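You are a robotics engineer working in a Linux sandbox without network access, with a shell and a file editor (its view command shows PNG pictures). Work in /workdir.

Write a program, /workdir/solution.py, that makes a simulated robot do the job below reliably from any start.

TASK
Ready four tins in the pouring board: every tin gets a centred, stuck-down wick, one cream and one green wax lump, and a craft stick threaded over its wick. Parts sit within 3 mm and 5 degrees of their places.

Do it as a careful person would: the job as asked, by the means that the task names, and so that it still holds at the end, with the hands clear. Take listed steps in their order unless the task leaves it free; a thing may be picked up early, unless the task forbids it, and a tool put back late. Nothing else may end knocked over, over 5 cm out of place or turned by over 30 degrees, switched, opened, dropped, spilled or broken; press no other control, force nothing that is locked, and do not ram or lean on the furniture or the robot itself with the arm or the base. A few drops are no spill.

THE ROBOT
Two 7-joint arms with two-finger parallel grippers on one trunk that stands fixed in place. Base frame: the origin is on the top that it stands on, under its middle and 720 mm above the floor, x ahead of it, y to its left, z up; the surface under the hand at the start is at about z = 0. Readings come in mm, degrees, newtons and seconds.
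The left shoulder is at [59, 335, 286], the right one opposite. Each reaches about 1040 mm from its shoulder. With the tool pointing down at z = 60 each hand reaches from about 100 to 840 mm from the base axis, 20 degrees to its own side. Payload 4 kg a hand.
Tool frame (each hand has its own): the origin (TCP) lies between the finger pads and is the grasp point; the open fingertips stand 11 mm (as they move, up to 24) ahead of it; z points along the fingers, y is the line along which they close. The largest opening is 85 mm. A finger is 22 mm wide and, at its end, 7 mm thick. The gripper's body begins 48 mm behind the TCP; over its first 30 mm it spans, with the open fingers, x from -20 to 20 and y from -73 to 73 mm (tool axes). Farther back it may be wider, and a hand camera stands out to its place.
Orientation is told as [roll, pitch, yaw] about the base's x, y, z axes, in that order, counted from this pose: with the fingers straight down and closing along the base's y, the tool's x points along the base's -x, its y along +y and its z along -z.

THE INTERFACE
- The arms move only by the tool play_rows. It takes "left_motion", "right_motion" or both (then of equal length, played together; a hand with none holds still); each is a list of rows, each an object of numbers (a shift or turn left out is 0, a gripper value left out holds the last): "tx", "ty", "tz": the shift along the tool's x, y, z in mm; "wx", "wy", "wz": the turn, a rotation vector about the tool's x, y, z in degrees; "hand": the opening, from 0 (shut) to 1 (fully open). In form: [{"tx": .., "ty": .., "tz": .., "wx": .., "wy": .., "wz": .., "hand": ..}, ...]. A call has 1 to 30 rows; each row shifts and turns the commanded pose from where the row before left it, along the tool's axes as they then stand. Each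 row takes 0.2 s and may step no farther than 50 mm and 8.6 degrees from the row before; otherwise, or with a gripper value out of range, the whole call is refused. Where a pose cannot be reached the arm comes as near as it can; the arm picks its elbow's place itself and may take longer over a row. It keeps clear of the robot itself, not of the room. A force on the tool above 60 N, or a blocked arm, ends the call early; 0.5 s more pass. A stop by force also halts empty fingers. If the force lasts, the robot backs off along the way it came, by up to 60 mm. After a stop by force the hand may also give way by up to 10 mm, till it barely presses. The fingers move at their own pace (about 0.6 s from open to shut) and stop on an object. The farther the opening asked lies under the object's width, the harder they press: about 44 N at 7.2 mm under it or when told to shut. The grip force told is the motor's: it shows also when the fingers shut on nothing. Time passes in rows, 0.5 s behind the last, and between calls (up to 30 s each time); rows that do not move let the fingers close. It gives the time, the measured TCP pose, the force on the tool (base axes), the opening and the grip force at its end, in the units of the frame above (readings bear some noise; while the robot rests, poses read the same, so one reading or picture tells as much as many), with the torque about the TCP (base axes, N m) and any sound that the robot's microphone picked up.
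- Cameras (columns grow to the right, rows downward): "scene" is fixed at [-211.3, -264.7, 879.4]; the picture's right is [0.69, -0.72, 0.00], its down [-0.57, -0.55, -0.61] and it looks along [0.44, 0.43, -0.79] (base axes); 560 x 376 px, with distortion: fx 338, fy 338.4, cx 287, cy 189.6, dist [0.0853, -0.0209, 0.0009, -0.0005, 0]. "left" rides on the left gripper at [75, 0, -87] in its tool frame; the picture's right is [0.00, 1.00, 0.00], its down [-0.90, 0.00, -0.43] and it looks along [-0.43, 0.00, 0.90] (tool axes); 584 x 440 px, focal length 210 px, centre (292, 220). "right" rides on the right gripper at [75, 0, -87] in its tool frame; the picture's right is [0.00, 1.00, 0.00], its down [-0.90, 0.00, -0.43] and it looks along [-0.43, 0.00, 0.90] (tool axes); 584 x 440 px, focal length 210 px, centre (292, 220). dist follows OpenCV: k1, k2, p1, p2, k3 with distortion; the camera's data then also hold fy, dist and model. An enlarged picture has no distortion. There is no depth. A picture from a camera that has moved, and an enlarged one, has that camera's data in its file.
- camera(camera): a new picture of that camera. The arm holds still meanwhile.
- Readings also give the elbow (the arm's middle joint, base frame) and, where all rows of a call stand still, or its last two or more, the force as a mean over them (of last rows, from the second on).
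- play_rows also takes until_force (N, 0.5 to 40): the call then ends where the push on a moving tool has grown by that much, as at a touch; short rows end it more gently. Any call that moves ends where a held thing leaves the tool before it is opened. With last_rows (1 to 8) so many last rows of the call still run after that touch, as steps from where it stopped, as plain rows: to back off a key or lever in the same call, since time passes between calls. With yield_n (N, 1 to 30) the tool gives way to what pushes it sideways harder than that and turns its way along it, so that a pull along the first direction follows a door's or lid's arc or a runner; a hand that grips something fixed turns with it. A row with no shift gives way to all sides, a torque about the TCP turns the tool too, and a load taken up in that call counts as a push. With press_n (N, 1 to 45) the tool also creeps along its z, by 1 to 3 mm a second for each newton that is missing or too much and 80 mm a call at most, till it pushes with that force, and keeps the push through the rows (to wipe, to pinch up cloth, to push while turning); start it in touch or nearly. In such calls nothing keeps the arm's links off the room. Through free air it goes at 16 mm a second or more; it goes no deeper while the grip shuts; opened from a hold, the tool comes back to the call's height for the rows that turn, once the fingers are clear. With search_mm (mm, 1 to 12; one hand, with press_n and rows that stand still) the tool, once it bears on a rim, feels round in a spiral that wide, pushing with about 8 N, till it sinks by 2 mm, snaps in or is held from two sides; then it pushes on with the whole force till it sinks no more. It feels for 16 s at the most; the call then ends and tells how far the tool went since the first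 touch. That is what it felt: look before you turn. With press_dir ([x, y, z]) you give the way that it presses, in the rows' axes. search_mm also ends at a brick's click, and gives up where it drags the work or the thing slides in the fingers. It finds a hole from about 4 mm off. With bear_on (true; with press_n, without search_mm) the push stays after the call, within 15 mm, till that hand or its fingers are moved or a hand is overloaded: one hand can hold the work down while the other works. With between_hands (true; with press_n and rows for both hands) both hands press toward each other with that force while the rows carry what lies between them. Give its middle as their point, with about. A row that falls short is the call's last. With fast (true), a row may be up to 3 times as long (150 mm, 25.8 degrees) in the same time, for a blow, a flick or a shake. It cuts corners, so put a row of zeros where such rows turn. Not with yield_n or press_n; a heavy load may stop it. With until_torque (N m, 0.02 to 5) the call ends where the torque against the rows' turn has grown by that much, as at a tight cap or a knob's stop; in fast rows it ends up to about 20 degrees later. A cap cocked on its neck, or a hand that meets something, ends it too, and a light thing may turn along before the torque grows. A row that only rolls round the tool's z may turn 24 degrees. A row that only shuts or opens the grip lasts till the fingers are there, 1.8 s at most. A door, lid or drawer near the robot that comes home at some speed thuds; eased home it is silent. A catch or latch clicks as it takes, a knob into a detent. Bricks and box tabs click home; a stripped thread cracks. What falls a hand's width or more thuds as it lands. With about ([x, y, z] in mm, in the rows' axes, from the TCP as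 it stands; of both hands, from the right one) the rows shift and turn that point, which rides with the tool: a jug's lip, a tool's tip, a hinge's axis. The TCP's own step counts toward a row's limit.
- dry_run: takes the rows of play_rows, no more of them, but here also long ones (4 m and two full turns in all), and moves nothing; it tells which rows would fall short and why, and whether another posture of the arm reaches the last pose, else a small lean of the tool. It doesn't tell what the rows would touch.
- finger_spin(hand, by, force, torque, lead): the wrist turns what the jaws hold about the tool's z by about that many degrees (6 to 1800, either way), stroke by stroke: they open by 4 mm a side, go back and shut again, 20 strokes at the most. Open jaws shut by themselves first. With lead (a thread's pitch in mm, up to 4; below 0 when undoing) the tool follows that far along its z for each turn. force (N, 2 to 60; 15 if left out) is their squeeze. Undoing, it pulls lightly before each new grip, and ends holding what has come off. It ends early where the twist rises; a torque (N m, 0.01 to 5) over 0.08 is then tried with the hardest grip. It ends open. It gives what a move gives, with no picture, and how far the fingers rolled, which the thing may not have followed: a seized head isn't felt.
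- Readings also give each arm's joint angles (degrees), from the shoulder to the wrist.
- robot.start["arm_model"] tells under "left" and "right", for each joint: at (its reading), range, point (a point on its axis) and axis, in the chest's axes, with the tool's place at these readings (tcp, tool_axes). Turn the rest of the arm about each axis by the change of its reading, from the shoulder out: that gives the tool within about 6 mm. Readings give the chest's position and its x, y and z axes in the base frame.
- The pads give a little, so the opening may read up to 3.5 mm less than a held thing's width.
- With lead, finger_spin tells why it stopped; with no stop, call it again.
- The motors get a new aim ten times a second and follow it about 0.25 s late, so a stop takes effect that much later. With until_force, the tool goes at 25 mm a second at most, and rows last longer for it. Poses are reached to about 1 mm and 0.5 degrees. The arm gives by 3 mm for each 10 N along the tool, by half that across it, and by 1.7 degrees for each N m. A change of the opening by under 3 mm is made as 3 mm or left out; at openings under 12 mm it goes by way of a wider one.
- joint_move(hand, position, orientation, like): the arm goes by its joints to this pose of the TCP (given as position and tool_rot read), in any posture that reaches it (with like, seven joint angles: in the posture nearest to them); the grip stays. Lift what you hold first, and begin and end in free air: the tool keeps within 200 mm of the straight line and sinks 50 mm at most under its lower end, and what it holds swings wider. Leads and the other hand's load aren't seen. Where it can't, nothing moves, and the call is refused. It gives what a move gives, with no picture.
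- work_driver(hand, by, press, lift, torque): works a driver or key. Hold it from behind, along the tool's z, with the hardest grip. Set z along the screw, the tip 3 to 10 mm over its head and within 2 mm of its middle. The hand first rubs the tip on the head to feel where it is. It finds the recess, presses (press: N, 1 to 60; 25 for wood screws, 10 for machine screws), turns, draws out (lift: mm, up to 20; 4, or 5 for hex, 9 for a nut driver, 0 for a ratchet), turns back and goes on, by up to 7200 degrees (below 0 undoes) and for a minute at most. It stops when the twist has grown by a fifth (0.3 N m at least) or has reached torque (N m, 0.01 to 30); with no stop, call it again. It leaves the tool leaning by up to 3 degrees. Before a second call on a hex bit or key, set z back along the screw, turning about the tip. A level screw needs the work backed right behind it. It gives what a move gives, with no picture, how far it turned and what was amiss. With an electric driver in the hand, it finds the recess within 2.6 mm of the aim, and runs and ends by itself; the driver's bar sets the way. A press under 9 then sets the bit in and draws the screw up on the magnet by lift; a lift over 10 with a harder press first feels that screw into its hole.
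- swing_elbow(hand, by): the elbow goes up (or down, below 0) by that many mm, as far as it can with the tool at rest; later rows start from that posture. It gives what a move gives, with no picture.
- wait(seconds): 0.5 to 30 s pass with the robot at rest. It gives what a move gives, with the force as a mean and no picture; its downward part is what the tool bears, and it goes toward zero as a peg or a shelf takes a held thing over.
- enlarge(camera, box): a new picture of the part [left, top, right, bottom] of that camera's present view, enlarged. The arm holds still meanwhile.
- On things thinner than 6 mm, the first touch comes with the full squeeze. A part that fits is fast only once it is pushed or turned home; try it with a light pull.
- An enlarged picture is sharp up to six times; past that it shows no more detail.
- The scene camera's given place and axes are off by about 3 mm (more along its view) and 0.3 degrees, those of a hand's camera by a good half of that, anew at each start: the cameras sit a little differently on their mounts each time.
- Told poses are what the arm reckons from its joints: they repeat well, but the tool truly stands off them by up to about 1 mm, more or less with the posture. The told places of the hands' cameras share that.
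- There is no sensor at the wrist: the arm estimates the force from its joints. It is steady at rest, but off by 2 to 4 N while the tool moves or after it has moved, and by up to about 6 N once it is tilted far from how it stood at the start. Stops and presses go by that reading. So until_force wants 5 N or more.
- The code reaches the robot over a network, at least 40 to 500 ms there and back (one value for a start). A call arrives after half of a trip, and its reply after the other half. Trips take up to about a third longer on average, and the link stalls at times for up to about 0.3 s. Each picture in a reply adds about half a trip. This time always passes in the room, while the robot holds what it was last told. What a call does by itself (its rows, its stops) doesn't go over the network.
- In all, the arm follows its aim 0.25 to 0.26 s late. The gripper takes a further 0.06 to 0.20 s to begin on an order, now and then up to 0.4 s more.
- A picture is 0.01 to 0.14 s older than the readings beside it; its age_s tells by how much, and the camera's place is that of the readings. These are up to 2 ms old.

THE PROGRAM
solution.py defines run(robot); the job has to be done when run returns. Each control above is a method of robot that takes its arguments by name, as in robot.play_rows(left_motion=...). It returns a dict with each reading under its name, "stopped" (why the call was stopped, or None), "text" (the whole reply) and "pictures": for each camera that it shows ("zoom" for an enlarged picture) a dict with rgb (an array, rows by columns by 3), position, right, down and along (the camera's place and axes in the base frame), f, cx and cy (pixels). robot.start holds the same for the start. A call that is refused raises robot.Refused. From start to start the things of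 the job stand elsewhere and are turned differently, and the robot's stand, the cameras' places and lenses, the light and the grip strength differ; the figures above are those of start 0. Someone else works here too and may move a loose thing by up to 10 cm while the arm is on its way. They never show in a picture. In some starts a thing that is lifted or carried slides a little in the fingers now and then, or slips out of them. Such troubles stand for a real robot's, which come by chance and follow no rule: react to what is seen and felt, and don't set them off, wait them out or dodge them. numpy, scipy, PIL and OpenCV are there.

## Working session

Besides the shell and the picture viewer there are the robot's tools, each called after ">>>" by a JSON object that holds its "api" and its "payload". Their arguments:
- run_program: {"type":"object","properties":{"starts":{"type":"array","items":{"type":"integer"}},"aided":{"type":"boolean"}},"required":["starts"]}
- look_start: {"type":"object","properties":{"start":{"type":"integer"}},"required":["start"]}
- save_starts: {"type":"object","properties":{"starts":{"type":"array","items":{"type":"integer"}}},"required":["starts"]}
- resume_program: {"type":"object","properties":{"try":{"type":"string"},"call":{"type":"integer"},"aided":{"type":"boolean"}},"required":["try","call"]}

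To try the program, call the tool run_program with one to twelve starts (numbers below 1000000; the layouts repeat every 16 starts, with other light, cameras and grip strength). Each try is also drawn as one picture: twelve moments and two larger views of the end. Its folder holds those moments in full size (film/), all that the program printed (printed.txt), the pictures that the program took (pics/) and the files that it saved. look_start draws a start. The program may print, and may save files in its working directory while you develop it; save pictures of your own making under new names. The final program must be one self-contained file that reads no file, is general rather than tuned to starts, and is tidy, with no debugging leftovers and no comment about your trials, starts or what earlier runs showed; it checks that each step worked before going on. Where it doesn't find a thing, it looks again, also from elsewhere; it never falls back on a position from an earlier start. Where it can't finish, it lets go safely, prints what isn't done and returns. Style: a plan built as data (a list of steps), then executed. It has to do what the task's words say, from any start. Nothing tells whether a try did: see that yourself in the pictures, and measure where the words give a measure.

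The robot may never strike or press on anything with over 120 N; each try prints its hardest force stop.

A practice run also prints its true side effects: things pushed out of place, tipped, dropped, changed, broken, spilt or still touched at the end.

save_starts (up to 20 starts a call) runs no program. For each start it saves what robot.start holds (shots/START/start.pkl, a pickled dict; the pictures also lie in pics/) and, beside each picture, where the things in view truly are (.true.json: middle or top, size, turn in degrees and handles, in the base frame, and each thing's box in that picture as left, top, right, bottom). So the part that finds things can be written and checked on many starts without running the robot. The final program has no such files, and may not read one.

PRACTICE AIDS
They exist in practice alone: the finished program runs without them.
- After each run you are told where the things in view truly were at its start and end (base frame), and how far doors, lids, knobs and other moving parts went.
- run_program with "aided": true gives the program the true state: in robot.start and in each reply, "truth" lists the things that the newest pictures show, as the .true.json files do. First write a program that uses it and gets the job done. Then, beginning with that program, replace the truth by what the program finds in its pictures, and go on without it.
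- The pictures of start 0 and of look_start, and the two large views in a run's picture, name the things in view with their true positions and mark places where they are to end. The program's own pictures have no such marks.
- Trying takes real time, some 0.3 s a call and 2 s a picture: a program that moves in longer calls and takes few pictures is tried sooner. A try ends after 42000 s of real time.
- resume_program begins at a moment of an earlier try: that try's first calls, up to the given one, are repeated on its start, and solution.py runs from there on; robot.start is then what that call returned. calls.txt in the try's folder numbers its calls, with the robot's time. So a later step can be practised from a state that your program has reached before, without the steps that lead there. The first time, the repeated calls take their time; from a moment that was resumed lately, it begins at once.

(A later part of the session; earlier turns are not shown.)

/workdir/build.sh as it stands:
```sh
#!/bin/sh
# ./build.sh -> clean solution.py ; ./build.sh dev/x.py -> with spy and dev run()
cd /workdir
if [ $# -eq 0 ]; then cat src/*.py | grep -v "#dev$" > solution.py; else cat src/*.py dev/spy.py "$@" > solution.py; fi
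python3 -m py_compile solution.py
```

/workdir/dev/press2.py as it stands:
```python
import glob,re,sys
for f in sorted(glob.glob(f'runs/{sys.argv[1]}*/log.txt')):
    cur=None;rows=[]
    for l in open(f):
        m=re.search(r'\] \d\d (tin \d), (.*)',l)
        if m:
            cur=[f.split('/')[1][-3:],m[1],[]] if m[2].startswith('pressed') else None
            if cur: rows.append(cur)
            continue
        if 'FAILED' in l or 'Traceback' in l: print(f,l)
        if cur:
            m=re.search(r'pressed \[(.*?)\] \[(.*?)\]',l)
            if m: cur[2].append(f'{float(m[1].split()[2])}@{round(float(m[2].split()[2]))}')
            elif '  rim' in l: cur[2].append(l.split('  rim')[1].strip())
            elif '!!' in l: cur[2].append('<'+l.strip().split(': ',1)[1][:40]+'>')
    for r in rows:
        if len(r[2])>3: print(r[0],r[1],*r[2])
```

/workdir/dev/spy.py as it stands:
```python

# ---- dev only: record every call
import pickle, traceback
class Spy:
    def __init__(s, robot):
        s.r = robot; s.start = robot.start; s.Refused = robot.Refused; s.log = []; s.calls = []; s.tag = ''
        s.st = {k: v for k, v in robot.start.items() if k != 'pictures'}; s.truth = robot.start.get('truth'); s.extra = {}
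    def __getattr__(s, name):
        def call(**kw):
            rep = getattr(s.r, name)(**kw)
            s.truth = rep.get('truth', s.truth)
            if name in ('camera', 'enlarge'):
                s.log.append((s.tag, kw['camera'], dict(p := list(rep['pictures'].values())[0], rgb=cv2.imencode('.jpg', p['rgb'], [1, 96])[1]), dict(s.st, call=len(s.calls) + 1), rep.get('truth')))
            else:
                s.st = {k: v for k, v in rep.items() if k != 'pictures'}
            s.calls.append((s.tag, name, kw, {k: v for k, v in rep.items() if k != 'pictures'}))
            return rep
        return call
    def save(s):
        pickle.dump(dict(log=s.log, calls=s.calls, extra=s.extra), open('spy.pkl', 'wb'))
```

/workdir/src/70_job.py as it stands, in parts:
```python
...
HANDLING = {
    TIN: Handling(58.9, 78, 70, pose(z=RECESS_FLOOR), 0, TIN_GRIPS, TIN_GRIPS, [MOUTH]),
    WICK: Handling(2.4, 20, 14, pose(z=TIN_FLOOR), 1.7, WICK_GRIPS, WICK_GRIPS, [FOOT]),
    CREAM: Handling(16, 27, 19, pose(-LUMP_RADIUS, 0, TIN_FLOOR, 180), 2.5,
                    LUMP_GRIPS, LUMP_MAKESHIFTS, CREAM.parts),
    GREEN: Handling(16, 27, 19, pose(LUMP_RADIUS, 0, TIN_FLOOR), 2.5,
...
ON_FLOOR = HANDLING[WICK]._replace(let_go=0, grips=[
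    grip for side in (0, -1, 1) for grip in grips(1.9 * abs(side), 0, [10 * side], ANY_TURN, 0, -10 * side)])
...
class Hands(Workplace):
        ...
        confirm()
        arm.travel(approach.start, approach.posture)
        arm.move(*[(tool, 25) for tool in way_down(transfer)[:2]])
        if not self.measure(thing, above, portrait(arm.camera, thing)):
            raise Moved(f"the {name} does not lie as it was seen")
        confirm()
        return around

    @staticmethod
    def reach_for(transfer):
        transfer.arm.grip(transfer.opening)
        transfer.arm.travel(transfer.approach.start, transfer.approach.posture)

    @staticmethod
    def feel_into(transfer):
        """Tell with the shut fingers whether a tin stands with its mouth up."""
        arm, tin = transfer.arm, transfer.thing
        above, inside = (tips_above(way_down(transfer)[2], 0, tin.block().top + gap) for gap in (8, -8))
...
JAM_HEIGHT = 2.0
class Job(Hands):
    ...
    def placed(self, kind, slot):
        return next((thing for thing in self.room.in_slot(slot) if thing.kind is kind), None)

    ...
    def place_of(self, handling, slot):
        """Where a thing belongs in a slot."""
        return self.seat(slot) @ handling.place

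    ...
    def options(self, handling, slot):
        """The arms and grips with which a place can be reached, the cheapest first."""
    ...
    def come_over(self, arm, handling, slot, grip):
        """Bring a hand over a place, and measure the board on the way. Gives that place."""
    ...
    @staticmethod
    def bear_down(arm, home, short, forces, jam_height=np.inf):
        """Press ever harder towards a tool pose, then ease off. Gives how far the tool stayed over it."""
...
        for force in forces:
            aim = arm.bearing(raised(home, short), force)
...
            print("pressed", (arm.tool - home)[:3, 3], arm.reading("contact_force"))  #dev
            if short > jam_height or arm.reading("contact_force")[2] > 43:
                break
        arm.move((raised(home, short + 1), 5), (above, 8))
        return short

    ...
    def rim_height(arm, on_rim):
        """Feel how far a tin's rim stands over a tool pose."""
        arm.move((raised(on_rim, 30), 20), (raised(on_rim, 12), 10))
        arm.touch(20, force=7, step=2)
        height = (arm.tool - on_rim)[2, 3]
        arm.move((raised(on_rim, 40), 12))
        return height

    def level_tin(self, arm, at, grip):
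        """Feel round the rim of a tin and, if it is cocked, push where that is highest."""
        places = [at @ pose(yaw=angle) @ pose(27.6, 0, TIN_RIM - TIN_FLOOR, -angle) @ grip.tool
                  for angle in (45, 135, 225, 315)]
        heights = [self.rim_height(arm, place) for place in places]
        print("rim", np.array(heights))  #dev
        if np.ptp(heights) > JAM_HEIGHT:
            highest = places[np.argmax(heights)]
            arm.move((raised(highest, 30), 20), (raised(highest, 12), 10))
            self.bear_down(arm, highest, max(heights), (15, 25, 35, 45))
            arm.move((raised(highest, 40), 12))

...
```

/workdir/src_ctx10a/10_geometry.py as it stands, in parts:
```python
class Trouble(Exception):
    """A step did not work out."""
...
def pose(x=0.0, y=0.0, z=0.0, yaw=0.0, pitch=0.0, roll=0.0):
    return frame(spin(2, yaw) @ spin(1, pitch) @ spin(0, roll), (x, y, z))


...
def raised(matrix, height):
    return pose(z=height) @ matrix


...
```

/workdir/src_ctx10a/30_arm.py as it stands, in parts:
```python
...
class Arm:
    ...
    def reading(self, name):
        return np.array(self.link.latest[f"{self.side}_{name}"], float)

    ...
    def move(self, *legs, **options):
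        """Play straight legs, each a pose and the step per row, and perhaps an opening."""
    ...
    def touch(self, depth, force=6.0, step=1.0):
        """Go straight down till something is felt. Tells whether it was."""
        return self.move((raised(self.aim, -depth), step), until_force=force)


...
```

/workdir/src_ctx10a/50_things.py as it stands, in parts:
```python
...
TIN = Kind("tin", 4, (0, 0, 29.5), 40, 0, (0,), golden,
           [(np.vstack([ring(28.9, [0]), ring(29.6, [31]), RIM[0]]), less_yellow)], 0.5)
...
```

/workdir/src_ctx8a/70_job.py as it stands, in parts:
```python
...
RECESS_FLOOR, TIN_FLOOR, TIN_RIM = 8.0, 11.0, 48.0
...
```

>>> {"api": "run_program", "payload": {"starts": [226,234,237,238,247,258], "aided": true}}

```text
start 226: the program ran to its end; ended at 421 s after 196 calls; force stops 1, the hardest at 60 N; side effects: none; picture: runs/067_start226/film.png
truly, at the start (base frame, mm): pouring board middle [271.0, 374.0, 9.0], turned 48.0 degrees; small gold tin middle [433.0, 253.0, 20.0], turned -30.0 degrees; sticky-footed wick middle [260.0, 180.0, 37.0], turned -51.0 degrees; soy wax lump middle [684.0, 699.0, 9.0], turned 23.0 degrees; green wax lump middle [354.0, 330.0, 9.0], turned -104.0 degrees; drilled craft stick middle [390.0, 50.0, 15.0], turned -136.0 degrees; small gold tin middle [584.0, 748.0, 20.0], turned -122.0 degrees; sticky-footed wick middle [224.0, 151.0, 37.0], turned -51.0 degrees; soy wax lump middle [606.0, 453.0, 9.0], turned 139.0 degrees; green wax lump middle [584.0, 581.0, 9.0], turned -132.0 degrees; drilled craft stick middle [355.0, 17.0, 15.0], turned -136.0 degrees; small gold tin middle [412.0, 141.0, 20.0], turned -169.0 degrees; sticky-footed wick middle [188.0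, 122.0, 37.0], turned -51.0 degrees; soy wax lump middle [516.0, 461.0, 9.0], turned 77.0 degrees; green wax lump middle [702.0, 358.0, 9.0], turned 99.0 degrees; drilled craft stick middle [321.0, -16.0, 15.0], turned -136.0 degrees
truly, at the end (base frame, mm): pouring board middle [271.0, 375.0, 9.0], turned 48.0 degrees; small gold tin middle [348.0, 460.0, 28.0], turned 3.0 degrees; sticky-footed wick middle [260.0, 180.0, 37.0], turned -51.0 degrees; soy wax lump middle [684.0, 699.0, 9.0], turned 23.0 degrees; green wax lump middle [354.0, 330.0, 9.0], turned -104.0 degrees; drilled craft stick middle [390.0, 50.0, 15.0], turned -136.0 degrees; small gold tin middle [196.0, 290.0, 28.0], turned 91.0 degrees; sticky-footed wick middle [224.0, 151.0, 37.0], turned -51.0 degrees; soy wax lump middle [606.0, 453.0, 9.0], turned 139.0 degrees; green wax lump middle [584.0, 581.0, 9.0], turned -132.0 degrees; drilled craft stick middle [355.0, 17.0, 15.0], turned -136.0 degrees; small gold tin middle [297.0, 403.0, 28.0], turned -166.0 degrees; sticky-footed wick middle [188.0, 122.0, 37.0], turned -51.0 degrees; soy wax lump middle [516.0, 461.0, 9.0], turned 77.0 degrees; drilled craft stick middle [321.0, -16.0, 15.0], turned -136.0 degrees; small gold tin middle [246.0, 347.0, 28.0], turned -56.0 degrees

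start 234: the program ran to its end; ended at 375 s after 241 calls; force stops 0; side effects: none; picture: runs/067_start234/film.png
truly, at the start (base frame, mm): pouring board middle [325.0, 199.0, 9.0], turned -86.0 degrees; small gold tin middle [475.0, 205.0, 20.0], turned 57.0 degrees; sticky-footed wick middle [198.0, -42.0, 37.0], turned -31.0 degrees; soy wax lump middle [201.0, 246.0, 9.0], turned -34.0 degrees; green wax lump middle [402.0, 745.0, 9.0], turned 91.0 degrees; drilled craft stick middle [366.0, -36.0, 15.0], turned -65.0 degrees; small gold tin middle [355.0, 509.0, 20.0], turned 20.0 degrees; sticky-footed wick middle [174.0, -82.0, 37.0], turned -31.0 degrees; green wax lump middle [184.0, 404.0, 9.0], turned 80.0 degrees; drilled craft stick middle [387.0, -80.0, 15.0], turned -65.0 degrees; small gold tin middle [40.0, 563.0, 20.0], turned -142.0 degrees; sticky-footed wick middle [151.0, -122.0, 37.0], turned -31.0 degrees; soy wax lump middle [457.0, 592.0, 9.0], turned -111.0 degrees; green wax lump middle [446.0, 356.0, 9.0], turned 85.0 degrees; drilled craft stick middle [408.0, -123.0, 15.0], turned -65.0 degrees; small gold tin middle [263.0, 460.0, 20.0], turned -8.0 degrees
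truly, at the end (base frame, mm): pouring board middle [324.0, 199.0, 9.0], turned -86.0 degrees; small gold tin middle [316.0, 313.0, 28.0], turned 1.0 degrees; sticky-footed wick middle [198.0, -42.0, 37.0], turned -31.0 degrees; soy wax lump middle [201.0, 246.0, 9.0], turned -34.0 degrees; green wax lump middle [402.0, 745.0, 9.0], turned 91.0 degrees; drilled craft stick middle [366.0, -36.0, 15.0], turned -65.0 degrees; small gold tin middle [321.0, 237.0, 28.0], turned 16.0 degrees; sticky-footed wick middle [174.0, -82.0, 37.0], turned -31.0 degrees; soy wax lump middle [197.0, 558.0, 9.0], turned 129.0 degrees; green wax lump middle [184.0, 404.0, 9.0], turned 80.0 degrees; drilled craft stick middle [387.0, -80.0, 15.0], turned -65.0 degrees; small gold tin middle [333.0, 85.0, 28.0], turned 164.0 degrees; sticky-footed wick middle [151.0, -122.0, 37.0], turned -31.0 degrees; soy wax lump middle [457.0, 592.0, 9.0], turned -111.0 degrees; green wax lump middle [446.0, 356.0, 9.0], turned 85.0 degrees; drilled craft stick middle [408.0, -123.0, 15.0], turned -65.0 degrees

start 237: the program ran to its end; ended at 315 s after 184 calls; force stops 0; side effects: none; picture: runs/067_start237/film.png
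truly, at the start (base frame, mm): pouring board middle [427.0, 279.0, 9.0], turned -18.0 degrees; small gold tin middle [66.0, 669.0, 20.0], turned -115.0 degrees; sticky-footed wick middle [244.0, 102.0, 37.0], turned -20.0 degrees; soy wax lump middle [99.0, 494.0, 9.0], turned 105.0 degrees; green wax lump middle [454.0, 854.0, 9.0], turned 22.0 degrees; drilled craft stick middle [367.0, 49.0, 15.0], turned -72.0 degrees; small gold tin middle [175.0, 326.0, 20.0], turned -52.0 degrees; sticky-footed wick middle [228.0, 59.0, 37.0], turned -20.0 degrees; soy wax lump middle [321.0, 713.0, 15.0], turned -128.0 degrees; green wax lump middle [322.0, 579.0, 9.0], turned 88.0 degrees; drilled craft stick middle [381.0, 3.0, 15.0], turned -72.0 degrees; small gold tin middle [439.0, 506.0, 20.0], turned -20.0 degrees; sticky-footed wick middle [212.0, 16.0, 37.0], turned -20.0 degrees; soy wax lump middle [351.0, 438.0, 9.0], turned -13.0 degrees; green wax lump middle [353.0, 475.0, 9.0], turned -51.0 degrees; drilled craft stick middle [396.0, -43.0, 15.0], turned -72.0 degrees
truly, at the end (base frame, mm): pouring board middle [427.0, 279.0, 9.0], turned -18.0 degrees; small gold tin middle [391.0, 290.0, 28.0], turned 62.0 degrees; sticky-footed wick middle [244.0, 102.0, 37.0], turned -20.0 degrees; soy wax lump middle [99.0, 494.0, 9.0], turned 105.0 degrees; green wax lump middle [454.0, 854.0, 9.0], turned 22.0 degrees; drilled craft stick middle [367.0, 49.0, 15.0], turned -72.0 degrees; small gold tin middle [535.0, 243.0, 28.0], turned -100.0 degrees; sticky-footed wick middle [228.0, 59.0, 37.0], turned -20.0 degrees; soy wax lump middle [321.0, 713.0, 15.0], turned -128.0 degrees; green wax lump middle [322.0, 579.0, 9.0], turned 88.0 degrees; drilled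 craft stick middle [381.0, 3.0, 15.0], turned -72.0 degrees; small gold tin middle [319.0, 315.0, 28.0], turned -23.0 degrees; sticky-footed wick middle [212.0, 16.0, 37.0], turned -20.0 degrees; soy wax lump middle [351.0, 438.0, 9.0], turned -13.0 degrees; green wax lump middle [353.0, 475.0, 9.0], turned -51.0 degrees; drilled craft stick middle [396.0, -43.0, 15.0], turned -72.0 degrees

start 238: the program ran to its end; ended at 735 s after 434 calls; force stops 0; side effects: none; picture: runs/067_start238/film.png
truly, at the start (base frame, mm): pouring board middle [503.0, 130.0, 9.0], turned -57.0 degrees; small gold tin middle [683.0, 431.0, 20.0], turned -147.0 degrees; sticky-footed wick middle [254.0, 219.0, 37.0], turned -65.0 degrees; soy wax lump middle [440.0, 609.0, 9.0], turned 99.0 degrees; green wax lump middle [742.0, 565.0, 15.0], turned 173.0 degrees; drilled craft stick middle [331.0, 23.0, 15.0], turned -149.0 degrees; small gold tin middle [412.0, 409.0, 20.0], turned 137.0 degrees; sticky-footed wick middle [213.0, 200.0, 37.0], turned -65.0 degrees; soy wax lump middle [678.0, 161.0, 9.0], turned -81.0 degrees; green wax lump middle [613.0, 614.0, 9.0], turned -64.0 degrees; drilled craft stick middle [289.0, -2.0, 15.0], turned -149.0 degrees; small gold tin middle [474.0, 539.0, 20.0], turned 120.0 degrees; sticky-footed wick middle [171.0, 180.0, 37.0], turned -65.0 degrees; soy wax lump middle [871.0, 557.0, 15.0], turned -76.0 degrees; green wax lump middle [581.0, 460.0, 9.0], turned 43.0 degrees; drilled craft stick middle [248.0, -26.0, 15.0], turned -149.0 degrees
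truly, at the end (base frame, mm): pouring board middle [503.0, 129.0, 9.0], turned -57.0 degrees; small gold tin middle [483.0, 161.0, 28.0], turned 156.0 degrees; sticky-footed wick middle [254.0, 219.0, 37.0], turned -65.0 degrees; soy wax lump middle [440.0, 609.0, 9.0], turned 99.0 degrees; green wax lump middle [742.0, 565.0, 15.0], turned 173.0 degrees; drilled craft stick middle [331.0, 23.0, 15.0], turned -149.0 degrees; small gold tin middle [441.0, 225.0, 28.0], turned 80.0 degrees; sticky-footed wick middle [213.0, 200.0, 37.0], turned -65.0 degrees; soy wax lump middle [678.0, 161.0, 9.0], turned -81.0 degrees; green wax lump middle [613.0, 614.0, 9.0], turned -64.0 degrees; drilled craft stick middle [289.0, -2.0, 15.0], turned -149.0 degrees; small gold tin middle [524.0, 97.0, 28.0], turned 18.0 degrees; sticky-footed wick middle [171.0, 180.0, 37.0], turned -65.0 degrees; green wax lump middle [581.0, 460.0, 9.0], turned 43.0 degrees; drilled craft stick middle [248.0, -26.0, 15.0], turned -149.0 degrees; small gold tin middle [566.0, 34.0, 28.0], turned -51.0 degrees

start 247: the program ran to its end; ended at 286 s after 193 calls; force stops 1, the hardest at 60 N; side effects: none; picture: runs/067_start247/film.png
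truly, at the start (base frame, mm): pouring board middle [514.0, 52.0, 9.0], turned -37.0 degrees; small gold tin middle [400.0, 418.0, 20.0], turned 170.0 degrees; sticky-footed wick middle [204.0, 274.0, 37.0], turned -59.0 degrees; soy wax lump middle [464.0, 347.0, 9.0], turned 37.0 degrees; green wax lump middle [699.0, 423.0, 9.0], turned -132.0 degrees; drilled craft stick middle [280.0, 136.0, 15.0], turned -140.0 degrees; small gold tin middle [657.0, 239.0, 20.0], turned -72.0 degrees; sticky-footed wick middle [164.0, 250.0, 37.0], turned -59.0 degrees; soy wax lump middle [687.0, 488.0, 9.0], turned 38.0 degrees; green wax lump middle [643.0, 433.0, 9.0], turned -175.0 degrees; drilled craft stick middle [243.0, 105.0, 15.0], turned -140.0 degrees; small gold tin middle [535.0, 363.0, 20.0], turned -139.0 degrees; soy wax lump middle [510.0, 479.0, 9.0], turned -49.0 degrees; green wax lump middle [529.0, 172.0, 9.0], turned -151.0 degrees; drilled craft stick middle [206.0, 74.0, 15.0], turned -140.0 degrees; small gold tin middle [585.0, 464.0, 20.0], turned 133.0 degrees
truly, at the end (base frame, mm): pouring board middle [514.0, 53.0, 9.0], turned -37.0 degrees; small gold tin middle [483.0, 76.0, 28.0], turned 88.0 degrees; soy wax lump middle [464.0, 347.0, 9.0], turned 37.0 degrees; drilled craft stick middle [280.0, 136.0, 15.0], turned -140.0 degrees; small gold tin middle [604.0, -17.0, 28.0], turned -139.0 degrees; soy wax lump middle [687.0, 488.0, 9.0], turned 38.0 degrees; green wax lump middle [643.0, 433.0, 9.0], turned -175.0 degrees; drilled craft stick middle [243.0, 105.0, 15.0], turned -140.0 degrees; small gold tin middle [544.0, 29.0, 28.0], turned -177.0 degrees; sticky-footed wick middle [125.0, 226.0, 37.0], turned -59.0 degrees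; soy wax lump middle [510.0, 479.0, 9.0], turned -49.0 degrees; green wax lump middle [529.0, 172.0, 9.0], turned -151.0 degrees; drilled craft stick middle [206.0, 74.0, 15.0], turned -140.0 degrees; small gold tin middle [423.0, 122.0, 28.0], turned 50.0 degrees; sticky-footed wick middle [85.0, 203.0, 37.0], turned -59.0 degrees; soy wax lump middle [436.0, 276.0, 9.0], turned -145.0 degrees

start 258: the program ran to its end; ended at 584 s after 288 calls; force stops 0; side effects: none; picture: runs/067_start258/film.png
truly, at the start (base frame, mm): pouring board middle [272.0, 374.0, 9.0], turned 48.0 degrees; small gold tin middle [433.0, 253.0, 20.0], turned -30.0 degrees; sticky-footed wick middle [260.0, 180.0, 37.0], turned -51.0 degrees; soy wax lump middle [684.0, 698.0, 9.0], turned 23.0 degrees; green wax lump middle [355.0, 330.0, 9.0], turned -104.0 degrees; drilled craft stick middle [390.0, 50.0, 15.0], turned -136.0 degrees; small gold tin middle [584.0, 748.0, 20.0], turned -122.0 degrees; sticky-footed wick middle [224.0, 151.0, 37.0], turned -51.0 degrees; soy wax lump middle [606.0, 453.0, 9.0], turned 139.0 degrees; green wax lump middle [584.0, 581.0, 9.0], turned -132.0 degrees; drilled craft stick middle [355.0, 17.0, 15.0], turned -136.0 degrees; small gold tin middle [412.0, 140.0, 20.0], turned -169.0 degrees; sticky-footed wick middle [188.0, 122.0, 37.0], turned -51.0 degrees; soy wax lump middle [516.0, 461.0, 9.0], turned 77.0 degrees; green wax lump middle [702.0, 358.0, 9.0], turned 99.0 degrees; drilled craft stick middle [321.0, -16.0, 15.0], turned -136.0 degrees
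truly, at the end (base frame, mm): pouring board middle [272.0, 374.0, 9.0], turned 48.0 degrees; small gold tin middle [196.0, 289.0, 28.0], turned -42.0 degrees; sticky-footed wick middle [260.0, 180.0, 37.0], turned -51.0 degrees; soy wax lump middle [684.0, 698.0, 9.0], turned 23.0 degrees; green wax lump middle [355.0, 330.0, 9.0], turned -104.0 degrees; drilled craft stick middle [390.0, 50.0, 15.0], turned -136.0 degrees; small gold tin middle [297.0, 403.0, 28.0], turned -59.0 degrees; sticky-footed wick middle [224.0, 151.0, 37.0], turned -51.0 degrees; soy wax lump middle [606.0, 453.0, 9.0], turned 139.0 degrees; green wax lump middle [584.0, 581.0, 9.0], turned -132.0 degrees; drilled craft stick middle [355.0, 17.0, 15.0], turned -136.0 degrees; small gold tin middle [347.0, 460.0, 28.0], turned -106.0 degrees; soy wax lump middle [554.0, 484.0, 9.0], turned 69.0 degrees; green wax lump middle [702.0, 358.0, 9.0], turned 99.0 degrees; drilled craft stick middle [321.0, -16.0, 15.0], turned -136.0 degrees; small gold tin middle [247.0, 347.0, 28.0], turned 94.0 degrees
```

```bash
cd /workdir && python3 dev/press2.py 067
```

```text
238 tin 1 3.0@31 [6.3 6.1 1.5 2.1] 6.0@12 5.9@22 -0.3@18 -0.7@40 -0.4@25 -0.7@42 -0.7@48
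238 tin 3 6.0@33 [6.5 6.4 6.7 6.7] 5.5@33 5.4@38 5.3@42 [6.  6.4 6.2 5.5] <the tin jammed> 5.4@32 [5.9 6.4 6.2 5.2] 5.7@33 5.6@38 5.4@44 [6.1 7.  5.9 5. ] <the tin jammed> 5.3@34 [6.1 7.  5.8 4.9] 6.7@14 6.6@22 6.4@32 6.2@40 5.2@32 5.1@38 5.0@42 [5.9 6.5 5.7 4.7] <the tin jammed> 5.2@31 [5.8 6.8 5.7 4.5] 6.5@13 6.4@22 6.3@31 6.0@39 5.0@33 4.9@40 -0.7@35
247 tin 3 <the left arm was stopped: stopped in row> -0.8@25 -1.1@42 -1.2@49
258 tin 4 2.9@28 [ 7.1  5.2 -0.2  3.1] 6.4@11 -0.6@10 -1.1@27 -1.3@38 -0.7@24 -1.0@38 -1.0@45
```

```bash
cd /workdir && python3 - <<'E'
s=open('src/70_job.py').read()
a=s.index('    def level_tin');b=s.index('    @staticmethod\n    def press_wick')
new='''    def level_tin(self, arm, at, grip, stuck):
        """Feel round a tin's rim. Push a cocked tin where that is highest, and a stuck one all round."""
        places = [at @ pose(yaw=angle) @ pose(27.6, 0, TIN_RIM - TIN_FLOOR, -angle) @ grip.tool
                  for angle in (45, 135, 225, 315)]
        heights = [self.rim_height(arm, place) for place in places]
        print("rim", np.array(heights))  #dev
        cocked = np.ptp(heights) > JAM_HEIGHT
        for height, place in sorted(zip(heights, places), key=lambda pair: pair[0]):
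            if stuck or (cocked and height == max(heights)):
                arm.move((raised(place, 30), 20), (raised(place, 12), 10))
                self.bear_down(arm, place, height, (15, 25, 35, 45))
                arm.move((raised(place, 40), 12))

    def press_tin(self, slot):
        """Push a tin home by its floor. One that jams is levelled first, lest it snap in with a blow."""
        _, arm, grip = self.options(ON_FLOOR, slot)[0]
        arm.grip(0)
        at = self.come_over(arm, ON_FLOOR, slot, grip)
        above = arm.aim
        for insist in (False, True):
            arm.move((raised(at, 50) @ grip.tool, 25))
            if arm.touch(38, force=12, step=5):
                raise Trouble("the fingers do not pass into the tin")
            short = self.bear_down(arm, at @ grip.tool, JAM_HEIGHT, (30, 42, 48), insist)
            arm.move((above, 20))
            if short < 0.8:
                break
            self.level_tin(arm, at, grip, stuck=insist and short > JAM_HEIGHT)
            arm.move((above, 20))
        if short > JAM_HEIGHT:
            raise Trouble("the tin jammed")
        self.placed(TIN, slot).pose = self.place_of(HANDLING[TIN], slot)

'''
s=s[:a]+new+s[b:]
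s=s.replace('forces, jam_height=np.inf):','forces, insist=True):')
s=s.replace('if short > jam_height or arm.reading("contact_force")[2] > 43:','if arm.reading("contact_force")[2] > 43 or (short > JAM_HEIGHT and not insist):')
assert 'jam_height' not in s
open('src/70_job.py','w').write(s)
E
python3 dev/res.py 067_238 6 6 7 > dev/r.py; ./build.sh dev/full.py dev/r.py; grep -n "jammed" runs/067_start238/log.txt
```

```text
48:[262 457s] !! tin 3, pressed home: the tin jammed
56:[306 531s] !! tin 3, pressed home: the tin jammed
68:[357 617s] !! tin 3, pressed home: the tin jammed220
```

>>> {"api": "resume_program", "payload": {"try": "067_start238", "call": 262, "aided": true}}

```text
start 238: the program ran to its end; ended at 640 s after 108 calls; force stops 0; side effects: none; picture: runs/068_start238/film.png
truly, at the start (base frame, mm): pouring board middle [503.0, 130.0, 9.0], turned -57.0 degrees; small gold tin middle [683.0, 431.0, 20.0], turned -147.0 degrees; sticky-footed wick middle [254.0, 219.0, 37.0], turned -65.0 degrees; soy wax lump middle [440.0, 609.0, 9.0], turned 99.0 degrees; green wax lump middle [742.0, 565.0, 15.0], turned 173.0 degrees; drilled craft stick middle [331.0, 23.0, 15.0], turned -149.0 degrees; small gold tin middle [412.0, 409.0, 20.0], turned 137.0 degrees; sticky-footed wick middle [213.0, 200.0, 37.0], turned -65.0 degrees; soy wax lump middle [678.0, 161.0, 9.0], turned -81.0 degrees; green wax lump middle [613.0, 614.0, 9.0], turned -64.0 degrees; drilled craft stick middle [289.0, -2.0, 15.0], turned -149.0 degrees; small gold tin middle [474.0, 539.0, 20.0], turned 120.0 degrees; sticky-footed wick middle [171.0, 180.0, 37.0], turned -65.0 degrees; soy wax lump middle [871.0, 557.0, 15.0], turned -76.0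 degrees; green wax lump middle [581.0, 460.0, 9.0], turned 43.0 degrees; drilled craft stick middle [248.0, -26.0, 15.0], turned -149.0 degrees
truly, at the end (base frame, mm): pouring board middle [504.0, 129.0, 9.0], turned -57.0 degrees; small gold tin middle [483.0, 161.0, 28.0], turned 157.0 degrees; sticky-footed wick middle [254.0, 219.0, 37.0], turned -65.0 degrees; soy wax lump middle [440.0, 609.0, 9.0], turned 99.0 degrees; green wax lump middle [742.0, 565.0, 15.0], turned 173.0 degrees; drilled craft stick middle [331.0, 23.0, 15.0], turned -149.0 degrees; small gold tin middle [442.0, 225.0, 28.0], turned 80.0 degrees; sticky-footed wick middle [213.0, 200.0, 37.0], turned -65.0 degrees; soy wax lump middle [678.0, 161.0, 9.0], turned -81.0 degrees; green wax lump middle [613.0, 614.0, 9.0], turned -64.0 degrees; drilled craft stick middle [289.0, -2.0, 15.0], turned -149.0 degrees; small gold tin middle [525.0, 97.0, 28.0], turned 18.0 degrees; sticky-footed wick middle [171.0, 180.0, 37.0], turned -65.0 degrees; soy wax lump middle [871.0, 557.0, 15.0], turned -76.0 degrees; green wax lump middle [581.0, 460.0, 9.0], turned 43.0 degrees; drilled craft stick middle [248.0, -26.0, 15.0], turned -149.0 degrees
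```

```bash
cd /workdir && python3 dev/press2.py 068; cat runs/068*/log.txt | cut -c1-120 | head -8
```

```text
238 tin 3 5.5@34 [5.9 6.7 6.5 5.6] 5.7@34 5.7@39 5.4@45 [6.  6.8 5.8 4.9] 4.3@12 -0.8@15 -1.0@33 -1.1@44 4.6@9 2.9@17 1.2@27 -1.1@35 7.9@16 7.8@20 7.6@29 7.4@38 5.4@11 5.0@21 4.7@30 0.6@30 <the tin jammed> 3.6@29 [6.  1.5 1.6 5.8] 5.0@15 0.3@15 -0.2@31 -0.4@40 -0.2@26 -0.3@42 -0.4@46
[0 450s] 06 tin 3, pressed home
[3 453s]   board [503.3 129.8 -57.2] [100  95]
[7 461s]   pressed [ 0.3 -0.1  5.5] [-3.4  2.  33.9]
[21 484s]   rim [5.9 6.7 6.5 5.6]
[25 492s]   pressed [-0.2  0.1  5.7] [-5.   3.1 34.2]
[26 494s]   pressed [-0.3  0.1  5.7] [-5.1  2.7 39.1]
[27 495s]   pressed [-0.4  0.1  5.4] [-5.   2.5 45.2]
[41 518s]   rim [6.  6.8 5.8 4.9]
```

```bash
cd /workdir && ./build.sh && cp solution.py solution_069.py && rm -rf src_ctx11a && cp -r src src_ctx11a && diff solution_062.py solution.py | grep -c . && grep -n "#dev\|pickle\|open(" solution.py; grep -n "print(" solution.py; python3 -m pyflakes solution.py 2>/dev/null; sed -n '/def bear_down/,/def rim_height/p' solution.py
```

```text
74
1177:    def in_the_open(self, view, points, fronts=()):
2138:                print(f"{step.name}: {trouble}")
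2180:    print("Not done: " + "; ".join(undone) if undone else "All four tins are ready.")
    def bear_down(arm, home, short, forces, insist=True):
        """Press ever harder towards a tool pose, then ease off. Gives how far the tool stayed over it."""
        above, lead_in = arm.aim, [(raised(home, short + 3), 4)]
        for force in forces:
            aim = arm.bearing(raised(home, short), force)
            arm.move(*lead_in, (aim, 3), *[(aim, 1)] * 3)
            short, lead_in = (arm.tool - home)[2, 3], []
            if arm.reading("contact_force")[2] > 43 or (short > JAM_HEIGHT and not insist):
                break
        arm.move((raised(home, short + 1), 5), (above, 8))
        return short

    @staticmethod
    def rim_height(arm, on_rim):
```

>>> {"api": "run_program", "payload": {"starts": [264,265,266,267,268,269,270,271]}}

```text
start 264: the program ran to its end; ended at 1236 s after 658 calls; force stops 0; side effects: none; picture: runs/069_start264/film.png
truly, at the start (base frame, mm): pouring board middle [319.0, 97.0, 9.0], turned -95.0 degrees; small gold tin middle [452.0, 45.0, 20.0], turned -40.0 degrees; sticky-footed wick middle [174.0, -101.0, 37.0], turned 8.0 degrees; soy wax lump middle [420.0, 234.0, 9.0], turned -162.0 degrees; green wax lump middle [276.0, 426.0, 9.0], turned 99.0 degrees; drilled craft stick middle [407.0, -132.0, 15.0], turned -92.0 degrees; small gold tin middle [199.0, 351.0, 20.0], turned -171.0 degrees; sticky-footed wick middle [180.0, -147.0, 37.0], turned 8.0 degrees; soy wax lump middle [547.0, 218.0, 9.0], turned -37.0 degrees; green wax lump middle [485.0, 411.0, 9.0], turned -91.0 degrees; drilled craft stick middle [406.0, -180.0, 15.0], turned -92.0 degrees; sticky-footed wick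 middle [187.0, -192.0, 37.0], turned 8.0 degrees; soy wax lump middle [76.0, 148.0, 9.0], turned -147.0 degrees; green wax lump middle [346.0, 405.0, 9.0], turned 172.0 degrees; drilled craft stick middle [404.0, -228.0, 15.0], turned -92.0 degrees; small gold tin middle [179.0, 20.0, 20.0], turned 29.0 degrees
truly, at the end (base frame, mm): pouring board middle [319.0, 97.0, 9.0], turned -95.0 degrees; small gold tin middle [329.0, 211.0, 28.0], turned -31.0 degrees; green wax lump middle [307.0, -34.0, 20.0], turned 85.0 degrees; drilled craft stick middle [329.0, 211.0, 49.0], turned 84.0 degrees; small gold tin middle [316.0, 59.0, 28.0], turned -131.0 degrees; green wax lump middle [314.0, 42.0, 19.0], turned -96.0 degrees; drilled craft stick middle [322.0, 135.0, 49.0], turned -95.0 degrees; small gold tin middle [309.0, -17.0, 28.0], turned -143.0 degrees; sticky-footed wick middle [316.0, 59.0, 44.0], turned 30.0 degrees; soy wax lump middle [310.0, 0.0, 20.0], turned 85.0 degrees; drilled craft stick middle [316.0, 58.0, 49.0], turned -95.0 degrees; small gold tin middle [322.0, 135.0, 28.0], turned 24.0 degrees; sticky-footed wick middle [310.0, -18.0, 45.0], turned -24.0 degrees; soy wax lump middle [317.0, 76.0, 19.0], turned 84.0 degrees; drilled craft stick middle [309.0, -17.0, 49.0], turned -95.0 degrees
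All four tins are ready.

start 265: the program ran to its end; ended at 997 s after 666 calls; force stops 0; side effects: none; picture: runs/069_start265/film.png
truly, at the start (base frame, mm): pouring board middle [310.0, 293.0, 9.0], turned -90.0 degrees; small gold tin middle [413.0, 652.0, 20.0], turned 142.0 degrees; sticky-footed wick middle [203.0, 112.0, 37.0], turned 5.0 degrees; soy wax lump middle [446.0, 558.0, 9.0], turned -26.0 degrees; green wax lump middle [517.0, 452.0, 9.0], turned 2.0 degrees; drilled craft stick middle [471.0, 68.0, 15.0], turned -123.0 degrees; small gold tin middle [371.0, 549.0, 20.0], turned -100.0 degrees; sticky-footed wick middle [207.0, 66.0, 37.0], turned 5.0 degrees; soy wax lump middle [273.0, 855.0, 9.0], turned 6.0 degrees; green wax lump middle [220.0, 433.0, 9.0], turned 83.0 degrees; drilled craft stick middle [446.0, 27.0, 15.0], turned -123.0 degrees; sticky-footed wick middle [210.0, 20.0, 37.0], turned 5.0 degrees; soy wax lump middle [413.0, 724.0, 9.0], turned -136.0 degrees; green wax lump middle [289.0, 614.0, 8.0], turned 172.0 degrees; drilled craft stick middle [420.0, -13.0, 15.0], turned -123.0 degrees; small gold tin middle [421.0, 346.0, 20.0], turned -76.0 degrees
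truly, at the end (base frame, mm): pouring board middle [311.0, 292.0, 9.0], turned -90.0 degrees; small gold tin middle [311.0, 255.0, 28.0], turned 142.0 degrees; sticky-footed wick middle [311.0, 406.0, 45.0], turned 5.0 degrees; drilled craft stick middle [311.0, 406.0, 49.0], turned -90.0 degrees; small gold tin middle [311.0, 330.0, 28.0], turned -100.0 degrees; sticky-footed wick middle [311.0, 330.0, 45.0], turned 5.0 degrees; soy wax lump middle [311.0, 195.0, 19.0], turned -90.0 degrees; green wax lump middle [312.0, 237.0, 19.0], turned -90.0 degrees; drilled craft stick middle [312.0, 330.0, 49.0], turned -90.0 degrees; small gold tin middle [311.0, 178.0, 28.0], turned 169.0 degrees; sticky-footed wick middle [311.0, 254.0, 44.0], turned 50.0 degrees; soy wax lump middle [311.0, 272.0, 19.0], turned -180.0 degrees; green wax lump middle [311.0, 162.0, 19.0], turned -90.0 degrees; drilled craft stick middle [312.0, 254.0, 49.0], turned -90.0 degrees; small gold tin middle [310.0, 406.0, 28.0], turned -136.0 degrees; sticky-footed wick middle [312.0, 178.0, 44.0], turned -11.0 degrees
tin 2, green lump: the green lump does not lie as it was seen
tin 3, green lump: the green lump was set down for a better grip
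tin 4, green lump: the green lump was set down for a better grip
All four tins are ready.

start 266: the program ran to its end; ended at 1183 s after 690 calls; force stops 0; side effects: none; picture: runs/069_start266/film.png
truly, at the start (base frame, mm): pouring board middle [325.0, 199.0, 9.0], turned -86.0 degrees; small gold tin middle [475.0, 205.0, 20.0], turned 57.0 degrees; sticky-footed wick middle [198.0, -42.0, 37.0], turned -31.0 degrees; green wax lump middle [402.0, 745.0, 9.0], turned 91.0 degrees; drilled craft stick middle [366.0, -36.0, 15.0], turned -65.0 degrees; small gold tin middle [355.0, 509.0, 20.0], turned 20.0 degrees; sticky-footed wick middle [174.0, -82.0, 37.0], turned -31.0 degrees; soy wax lump middle [197.0, 558.0, 9.0], turned 129.0 degrees; green wax lump middle [184.0, 404.0, 9.0], turned 80.0 degrees; drilled craft stick middle [387.0, -80.0, 15.0], turned -65.0 degrees; small gold tin middle [40.0, 563.0, 20.0], turned -142.0 degrees; sticky-footed wick middle [151.0, -122.0, 37.0], turned -31.0 degrees; soy wax lump middle [457.0, 592.0, 9.0], turned -111.0 degrees; green wax lump middle [446.0, 356.0, 9.0], turned 85.0 degrees; drilled craft stick middle [408.0, -123.0, 15.0], turned -65.0 degrees; small gold tin middle [263.0, 460.0, 20.0], turned -8.0 degrees
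truly, at the end (base frame, mm): pouring board middle [324.0, 200.0, 9.0], turned -86.0 degrees; small gold tin middle [316.0, 313.0, 28.0], turned 76.0 degrees; soy wax lump middle [331.0, 103.0, 20.0], turned 4.0 degrees; green wax lump middle [329.0, 145.0, 20.0], turned 4.0 degrees; drilled craft stick middle [315.0, 314.0, 49.0], turned 94.0 degrees; small gold tin middle [322.0, 238.0, 28.0], turned 20.0 degrees; sticky-footed wick middle [333.0, 86.0, 45.0], turned 80.0 degrees; soy wax lump middle [320.0, 255.0, 19.0], turned 4.0 degrees; green wax lump middle [334.0, 69.0, 20.0], turned 4.0 degrees; drilled craft stick middle [322.0, 238.0, 49.0], turned -86.0 degrees; small gold tin middle [333.0, 86.0, 28.0], turned 73.0 degrees; soy wax lump middle [315.0, 331.0, 19.0], turned 4.0 degrees; green wax lump middle [317.0, 297.0, 19.0], turned -86.0 degrees; drilled craft stick middle [327.0, 162.0, 49.0], turned -86.0 degrees; small gold tin middle [327.0, 162.0, 28.0], turned -81.0 degrees; soy wax lump middle [326.0, 179.0, 20.0], turned -86.0 degrees
tin 2, wick: it slipped out of the fingers
tin 4, green lump: the green lump was set down for a better grip
All four tins are ready.

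start 267: the program ran to its end; ended at 1306 s after 763 calls; force stops 0; side effects: none; picture: runs/069_start267/film.png
truly, at the start (base frame, mm): pouring board middle [278.0, 37.0, 9.0], turned -5.0 degrees; small gold tin middle [287.0, 257.0, 20.0], turned 129.0 degrees; sticky-footed wick middle [204.0, -136.0, 37.0], turned -24.0 degrees; soy wax lump middle [6.0, 397.0, 9.0], turned 82.0 degrees; green wax lump middle [265.0, 326.0, 9.0], turned 25.0 degrees; drilled craft stick middle [440.0, -108.0, 15.0], turned -117.0 degrees; small gold tin middle [49.0, 208.0, 20.0], turned -166.0 degrees; sticky-footed wick middle [185.0, -178.0, 37.0], turned -24.0 degrees; soy wax lump middle [176.0, 402.0, 9.0], turned 82.0 degrees; green wax lump middle [261.0, 448.0, 9.0], turned -167.0 degrees; drilled craft stick middle [418.0, -150.0, 15.0], turned -117.0 degrees; small gold tin middle [17.0, 498.0, 20.0], turned 26.0 degrees; sticky-footed wick middle [166.0, -220.0, 37.0], turned -24.0 degrees; soy wax lump middle [382.0, 629.0, 9.0], turned -127.0 degrees; green wax lump middle [403.0, 298.0, 9.0], turned -173.0 degrees; drilled craft stick middle [396.0, -193.0, 15.0], turned -117.0 degrees
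truly, at the end (base frame, mm): pouring board middle [277.0, 37.0, 9.0], turned -4.0 degrees; small gold tin middle [240.0, 40.0, 28.0], turned 65.0 degrees; soy wax lump middle [374.0, 29.0, 20.0], turned 176.0 degrees; green wax lump middle [332.0, 33.0, 20.0], turned -95.0 degrees; drilled craft stick middle [164.0, 45.0, 49.0], turned 175.0 degrees; small gold tin middle [316.0, 34.0, 28.0], turned 174.0 degrees; green wax lump middle [407.0, 27.0, 20.0], turned -4.0 degrees; drilled craft stick middle [392.0, 28.0, 49.0], turned 176.0 degrees; small gold tin middle [391.0, 28.0, 28.0], turned -38.0 degrees; drilled craft stick middle [239.0, 40.0, 49.0], turned 176.0 degrees; small gold tin middle [164.0, 46.0, 28.0], turned 24.0 degrees; sticky-footed wick middle [392.0, 27.0, 45.0], turned 14.0 degrees; drilled craft stick middle [316.0, 34.0, 49.0], turned 175.0 degrees
tin 2, cream lump: the cream lump does not lie as it was seen
tin 2, cream lump: the cream lump was set down for a better grip
tin 3, cream lump: the cream lump was set down for a better grip
tin 4, cream lump: the cream lump was set down for a better grip
All four tins are ready.

start 268: the program ran to its end; ended at 1067 s after 723 calls; force stops 0; side effects: none; picture: runs/069_start268/film.png
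truly, at the start (base frame, mm): pouring board middle [400.0, 31.0, 9.0], turned -175.0 degrees; small gold tin middle [202.0, 357.0, 20.0], turned -98.0 degrees; sticky-footed wick middle [262.0, -95.0, 37.0], turned -11.0 degrees; soy wax lump middle [459.0, 528.0, 9.0], turned -168.0 degrees; green wax lump middle [409.0, 376.0, 9.0], turned -6.0 degrees; drilled craft stick middle [426.0, -83.0, 15.0], turned -110.0 degrees; small gold tin middle [296.0, 352.0, 20.0], turned 143.0 degrees; sticky-footed wick middle [253.0, -140.0, 37.0], turned -11.0 degrees; soy wax lump middle [264.0, 421.0, 9.0], turned -77.0 degrees; green wax lump middle [428.0, 569.0, 11.0], turned 177.0 degrees; drilled craft stick middle [410.0, -129.0, 15.0], turned -110.0 degrees; small gold tin middle [301.0, 234.0, 20.0], turned -128.0 degrees; sticky-footed wick middle [244.0, -185.0, 37.0], turned -11.0 degrees; green wax lump middle [463.0, 371.0, 9.0], turned -69.0 degrees; drilled craft stick middle [394.0, -174.0, 15.0], turned -110.0 degrees; small gold tin middle [432.0, 196.0, 20.0], turned 159.0 degrees
truly, at the end (base frame, mm): pouring board middle [400.0, 31.0, 9.0], turned -175.0 degrees; small gold tin middle [286.0, 21.0, 28.0], turned -138.0 degrees; soy wax lump middle [530.0, 43.0, 20.0], turned 95.0 degrees; drilled craft stick middle [513.0, 42.0, 49.0], turned -175.0 degrees; small gold tin middle [362.0, 28.0, 28.0], turned 88.0 degrees; soy wax lump middle [455.0, 36.0, 19.0], turned 95.0 degrees; green wax lump middle [269.0, 20.0, 19.0], turned 95.0 degrees; drilled craft stick middle [437.0, 35.0, 49.0], turned -175.0 degrees; small gold tin middle [438.0, 35.0, 28.0], turned -164.0 degrees; sticky-footed wick middle [362.0, 28.0, 44.0], turned -43.0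 degrees; soy wax lump middle [303.0, 23.0, 19.0], turned -175.0 degrees; drilled craft stick middle [361.0, 28.0, 49.0], turned -176.0 degrees; small gold tin middle [513.0, 41.0, 28.0], turned 134.0 degrees; sticky-footed wick middle [286.0, 21.0, 44.0], turned 37.0 degrees; soy wax lump middle [379.0, 29.0, 19.0], turned 95.0 degrees; green wax lump middle [346.0, 27.0, 19.0], turned -85.0 degrees
tin 4, cream lump: the left arm fell short
tin 4, cream lump: the cream lump was set down for a better grip
tin 4, green lump: the green lump does not lie as it was seen
tin 4, green lump: the green lump was set down for a better grip
All four tins are ready.

start 269: the program ran to its end; ended at 1084 s after 681 calls; force stops 0; side effects: none; picture: runs/069_start269/film.png
truly, at the start (base frame, mm): pouring board middle [427.0, 279.0, 9.0], turned -18.0 degrees; small gold tin middle [66.0, 669.0, 20.0], turned -115.0 degrees; sticky-footed wick middle [244.0, 102.0, 37.0], turned -20.0 degrees; soy wax lump middle [99.0, 494.0, 9.0], turned 105.0 degrees; green wax lump middle [454.0, 854.0, 9.0], turned 22.0 degrees; drilled craft stick middle [367.0, 49.0, 15.0], turned -72.0 degrees; small gold tin middle [175.0, 326.0, 20.0], turned -52.0 degrees; sticky-footed wick middle [228.0, 59.0, 37.0], turned -20.0 degrees; soy wax lump middle [321.0, 713.0, 15.0], turned -128.0 degrees; green wax lump middle [322.0, 579.0, 9.0], turned 88.0 degrees; drilled craft stick middle [381.0, 3.0, 15.0], turned -72.0 degrees; small gold tin middle [439.0, 506.0, 20.0], turned -20.0 degrees; sticky-footed wick middle [212.0, 16.0, 37.0], turned -20.0 degrees; soy wax lump middle [351.0, 438.0, 9.0], turned -13.0 degrees; green wax lump middle [353.0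, 475.0, 9.0], turned -51.0 degrees; drilled craft stick middle [396.0, -43.0, 15.0], turned -72.0 degrees
truly, at the end (base frame, mm): pouring board middle [427.0, 279.0, 9.0], turned -18.0 degrees; small gold tin middle [391.0, 290.0, 28.0], turned -147.0 degrees; soy wax lump middle [447.0, 272.0, 19.0], turned 162.0 degrees; green wax lump middle [552.0, 239.0, 19.0], turned -18.0 degrees; drilled craft stick middle [319.0, 314.0, 49.0], turned -18.0 degrees; small gold tin middle [536.0, 244.0, 28.0], turned -95.0 degrees; soy wax lump middle [375.0, 296.0, 20.0], turned -108.0 degrees; drilled craft stick middle [390.0, 290.0, 49.0], turned -18.0 degrees; small gold tin middle [318.0, 314.0, 28.0], turned -8.0 degrees; sticky-footed wick middle [464.0, 266.0, 44.0], turned 22.0 degrees; soy wax lump middle [302.0, 319.0, 20.0], turned -108.0 degrees; drilled craft stick middle [535.0, 243.0, 49.0], turned -18.0 degrees; small gold tin middle [463.0, 267.0, 28.0], turned -145.0 degrees; sticky-footed wick middle [536.0, 243.0, 45.0], turned 1.0 degrees; soy wax lump middle [520.0, 249.0, 20.0], turned 162.0 degrees; green wax lump middle [480.0, 261.0, 19.0], turned 72.0 degrees
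tin 3, cream lump: the cream lump was set down for a better grip
tin 4, cream lump: the cream lump was set down for a better grip
All four tins are ready.

start 270: the program ran to its end; ended at 1041 s after 676 calls; force stops 0; side effects: none; picture: runs/069_start270/film.png
truly, at the start (base frame, mm): pouring board middle [503.0, 129.0, 9.0], turned -57.0 degrees; small gold tin middle [683.0, 431.0, 20.0], turned -147.0 degrees; sticky-footed wick middle [254.0, 219.0, 37.0], turned -65.0 degrees; soy wax lump middle [440.0, 609.0, 9.0], turned 99.0 degrees; green wax lump middle [742.0, 565.0, 15.0], turned 173.0 degrees; drilled craft stick middle [331.0, 23.0, 15.0], turned -149.0 degrees; small gold tin middle [412.0, 409.0, 20.0], turned 137.0 degrees; sticky-footed wick middle [213.0, 200.0, 37.0], turned -65.0 degrees; soy wax lump middle [679.0, 161.0, 9.0], turned -81.0 degrees; green wax lump middle [613.0, 614.0, 9.0], turned -64.0 degrees; drilled craft stick middle [289.0, -2.0, 15.0], turned -149.0 degrees; small gold tin middle [474.0, 539.0, 20.0], turned 120.0 degrees; sticky-footed wick middle [171.0, 180.0, 37.0], turned -65.0 degrees; soy wax lump middle [871.0, 556.0, 15.0], turned -76.0 degrees; green wax lump middle [581.0, 460.0, 9.0], turned 43.0 degrees; drilled craft stick middle [248.0, -26.0, 15.0], turned -149.0 degrees
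truly, at the end (base frame, mm): pouring board middle [503.0, 129.0, 9.0], turned -57.0 degrees; small gold tin middle [482.0, 161.0, 28.0], turned 141.0 degrees; soy wax lump middle [514.0, 112.0, 19.0], turned 123.0 degrees; green wax lump middle [575.0, 19.0, 20.0], turned 123.0 degrees; drilled craft stick middle [441.0, 224.0, 49.0], turned -56.0 degrees; small gold tin middle [440.0, 224.0, 28.0], turned 80.0 degrees; green wax lump middle [533.0, 83.0, 19.0], turned -147.0 degrees; drilled craft stick middle [483.0, 160.0, 49.0], turned -57.0 degrees; small gold tin middle [524.0, 97.0, 28.0], turned 79.0 degrees; sticky-footed wick middle [525.0, 97.0, 44.0], turned 44.0 degrees; soy wax lump middle [556.0, 48.0, 20.0], turned 123.0 degrees; drilled craft stick middle [524.0, 97.0, 49.0], turned -57.0 degrees; small gold tin middle [565.0, 33.0, 28.0], turned -66.0 degrees; sticky-footed wick middle [566.0, 33.0, 45.0], turned 58.0 degrees; drilled craft stick middle [565.0, 34.0, 49.0], turned -57.0 degrees
tin 4, cream lump: the cream lump was set down for a better grip
All four tins are ready.

start 271: the program ran to its end; ended at 1133 s after 690 calls; force stops 0; side effects: none; picture: runs/069_start271/film.png
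truly, at the start (base frame, mm): pouring board middle [403.0, 174.0, 9.0], turned -55.0 degrees; small gold tin middle [506.0, 292.0, 20.0], turned -78.0 degrees; sticky-footed wick middle [209.0, 212.0, 37.0], turned -45.0 degrees; soy wax lump middle [731.0, 347.0, 9.0], turned 171.0 degrees; green wax lump middle [553.0, 368.0, 9.0], turned 48.0 degrees; drilled craft stick middle [312.0, 45.0, 15.0], turned -124.0 degrees; small gold tin middle [261.0, 395.0, 20.0], turned -25.0 degrees; sticky-footed wick middle [176.0, 180.0, 37.0], turned -45.0 degrees; soy wax lump middle [863.0, 486.0, 9.0], turned 67.0 degrees; green wax lump middle [300.0, 483.0, 9.0], turned 70.0 degrees; drilled craft stick middle [285.0, 5.0, 15.0], turned -124.0 degrees; small gold tin middle [653.0, 324.0, 20.0], turned -163.0 degrees; sticky-footed wick middle [144.0, 147.0, 37.0], turned -45.0 degrees; soy wax lump middle [843.0, 617.0, 9.0], turned -99.0 degrees; green wax lump middle [684.0, 405.0, 9.0], turned 154.0 degrees; drilled craft stick middle [258.0, -35.0, 15.0], turned -124.0 degrees
truly, at the end (base frame, mm): pouring board middle [401.0, 174.0, 9.0], turned -55.0 degrees; small gold tin middle [336.0, 268.0, 28.0], turned -104.0 degrees; drilled craft stick middle [336.0, 268.0, 49.0], turned -56.0 degrees; small gold tin middle [466.0, 81.0, 28.0], turned -110.0 degrees; green wax lump middle [476.0, 67.0, 19.0], turned 126.0 degrees; drilled craft stick middle [379.0, 206.0, 49.0], turned -55.0 degrees; small gold tin middle [380.0, 206.0, 28.0], turned 127.0 degrees; sticky-footed wick middle [423.0, 143.0, 44.0], turned -56.0 degrees; soy wax lump middle [457.0, 95.0, 19.0], turned 125.0 degrees; green wax lump middle [433.0, 129.0, 19.0], turned 124.0 degrees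; drilled craft stick middle [423.0, 143.0, 49.0], turned -55.0 degrees; small gold tin middle [423.0, 143.0, 28.0], turned 133.0 degrees; sticky-footed wick middle [468.0, 80.0, 44.0], turned 42.0 degrees; drilled craft stick middle [467.0, 81.0, 49.0], turned -55.0 degrees
tin 2, cream lump: the cream lump was set down for a better grip
tin 3, cream lump: the cream lump was set down for a better grip
tin 4, cream lump: the cream lump was set down for a better grip
All four tins are ready.
```

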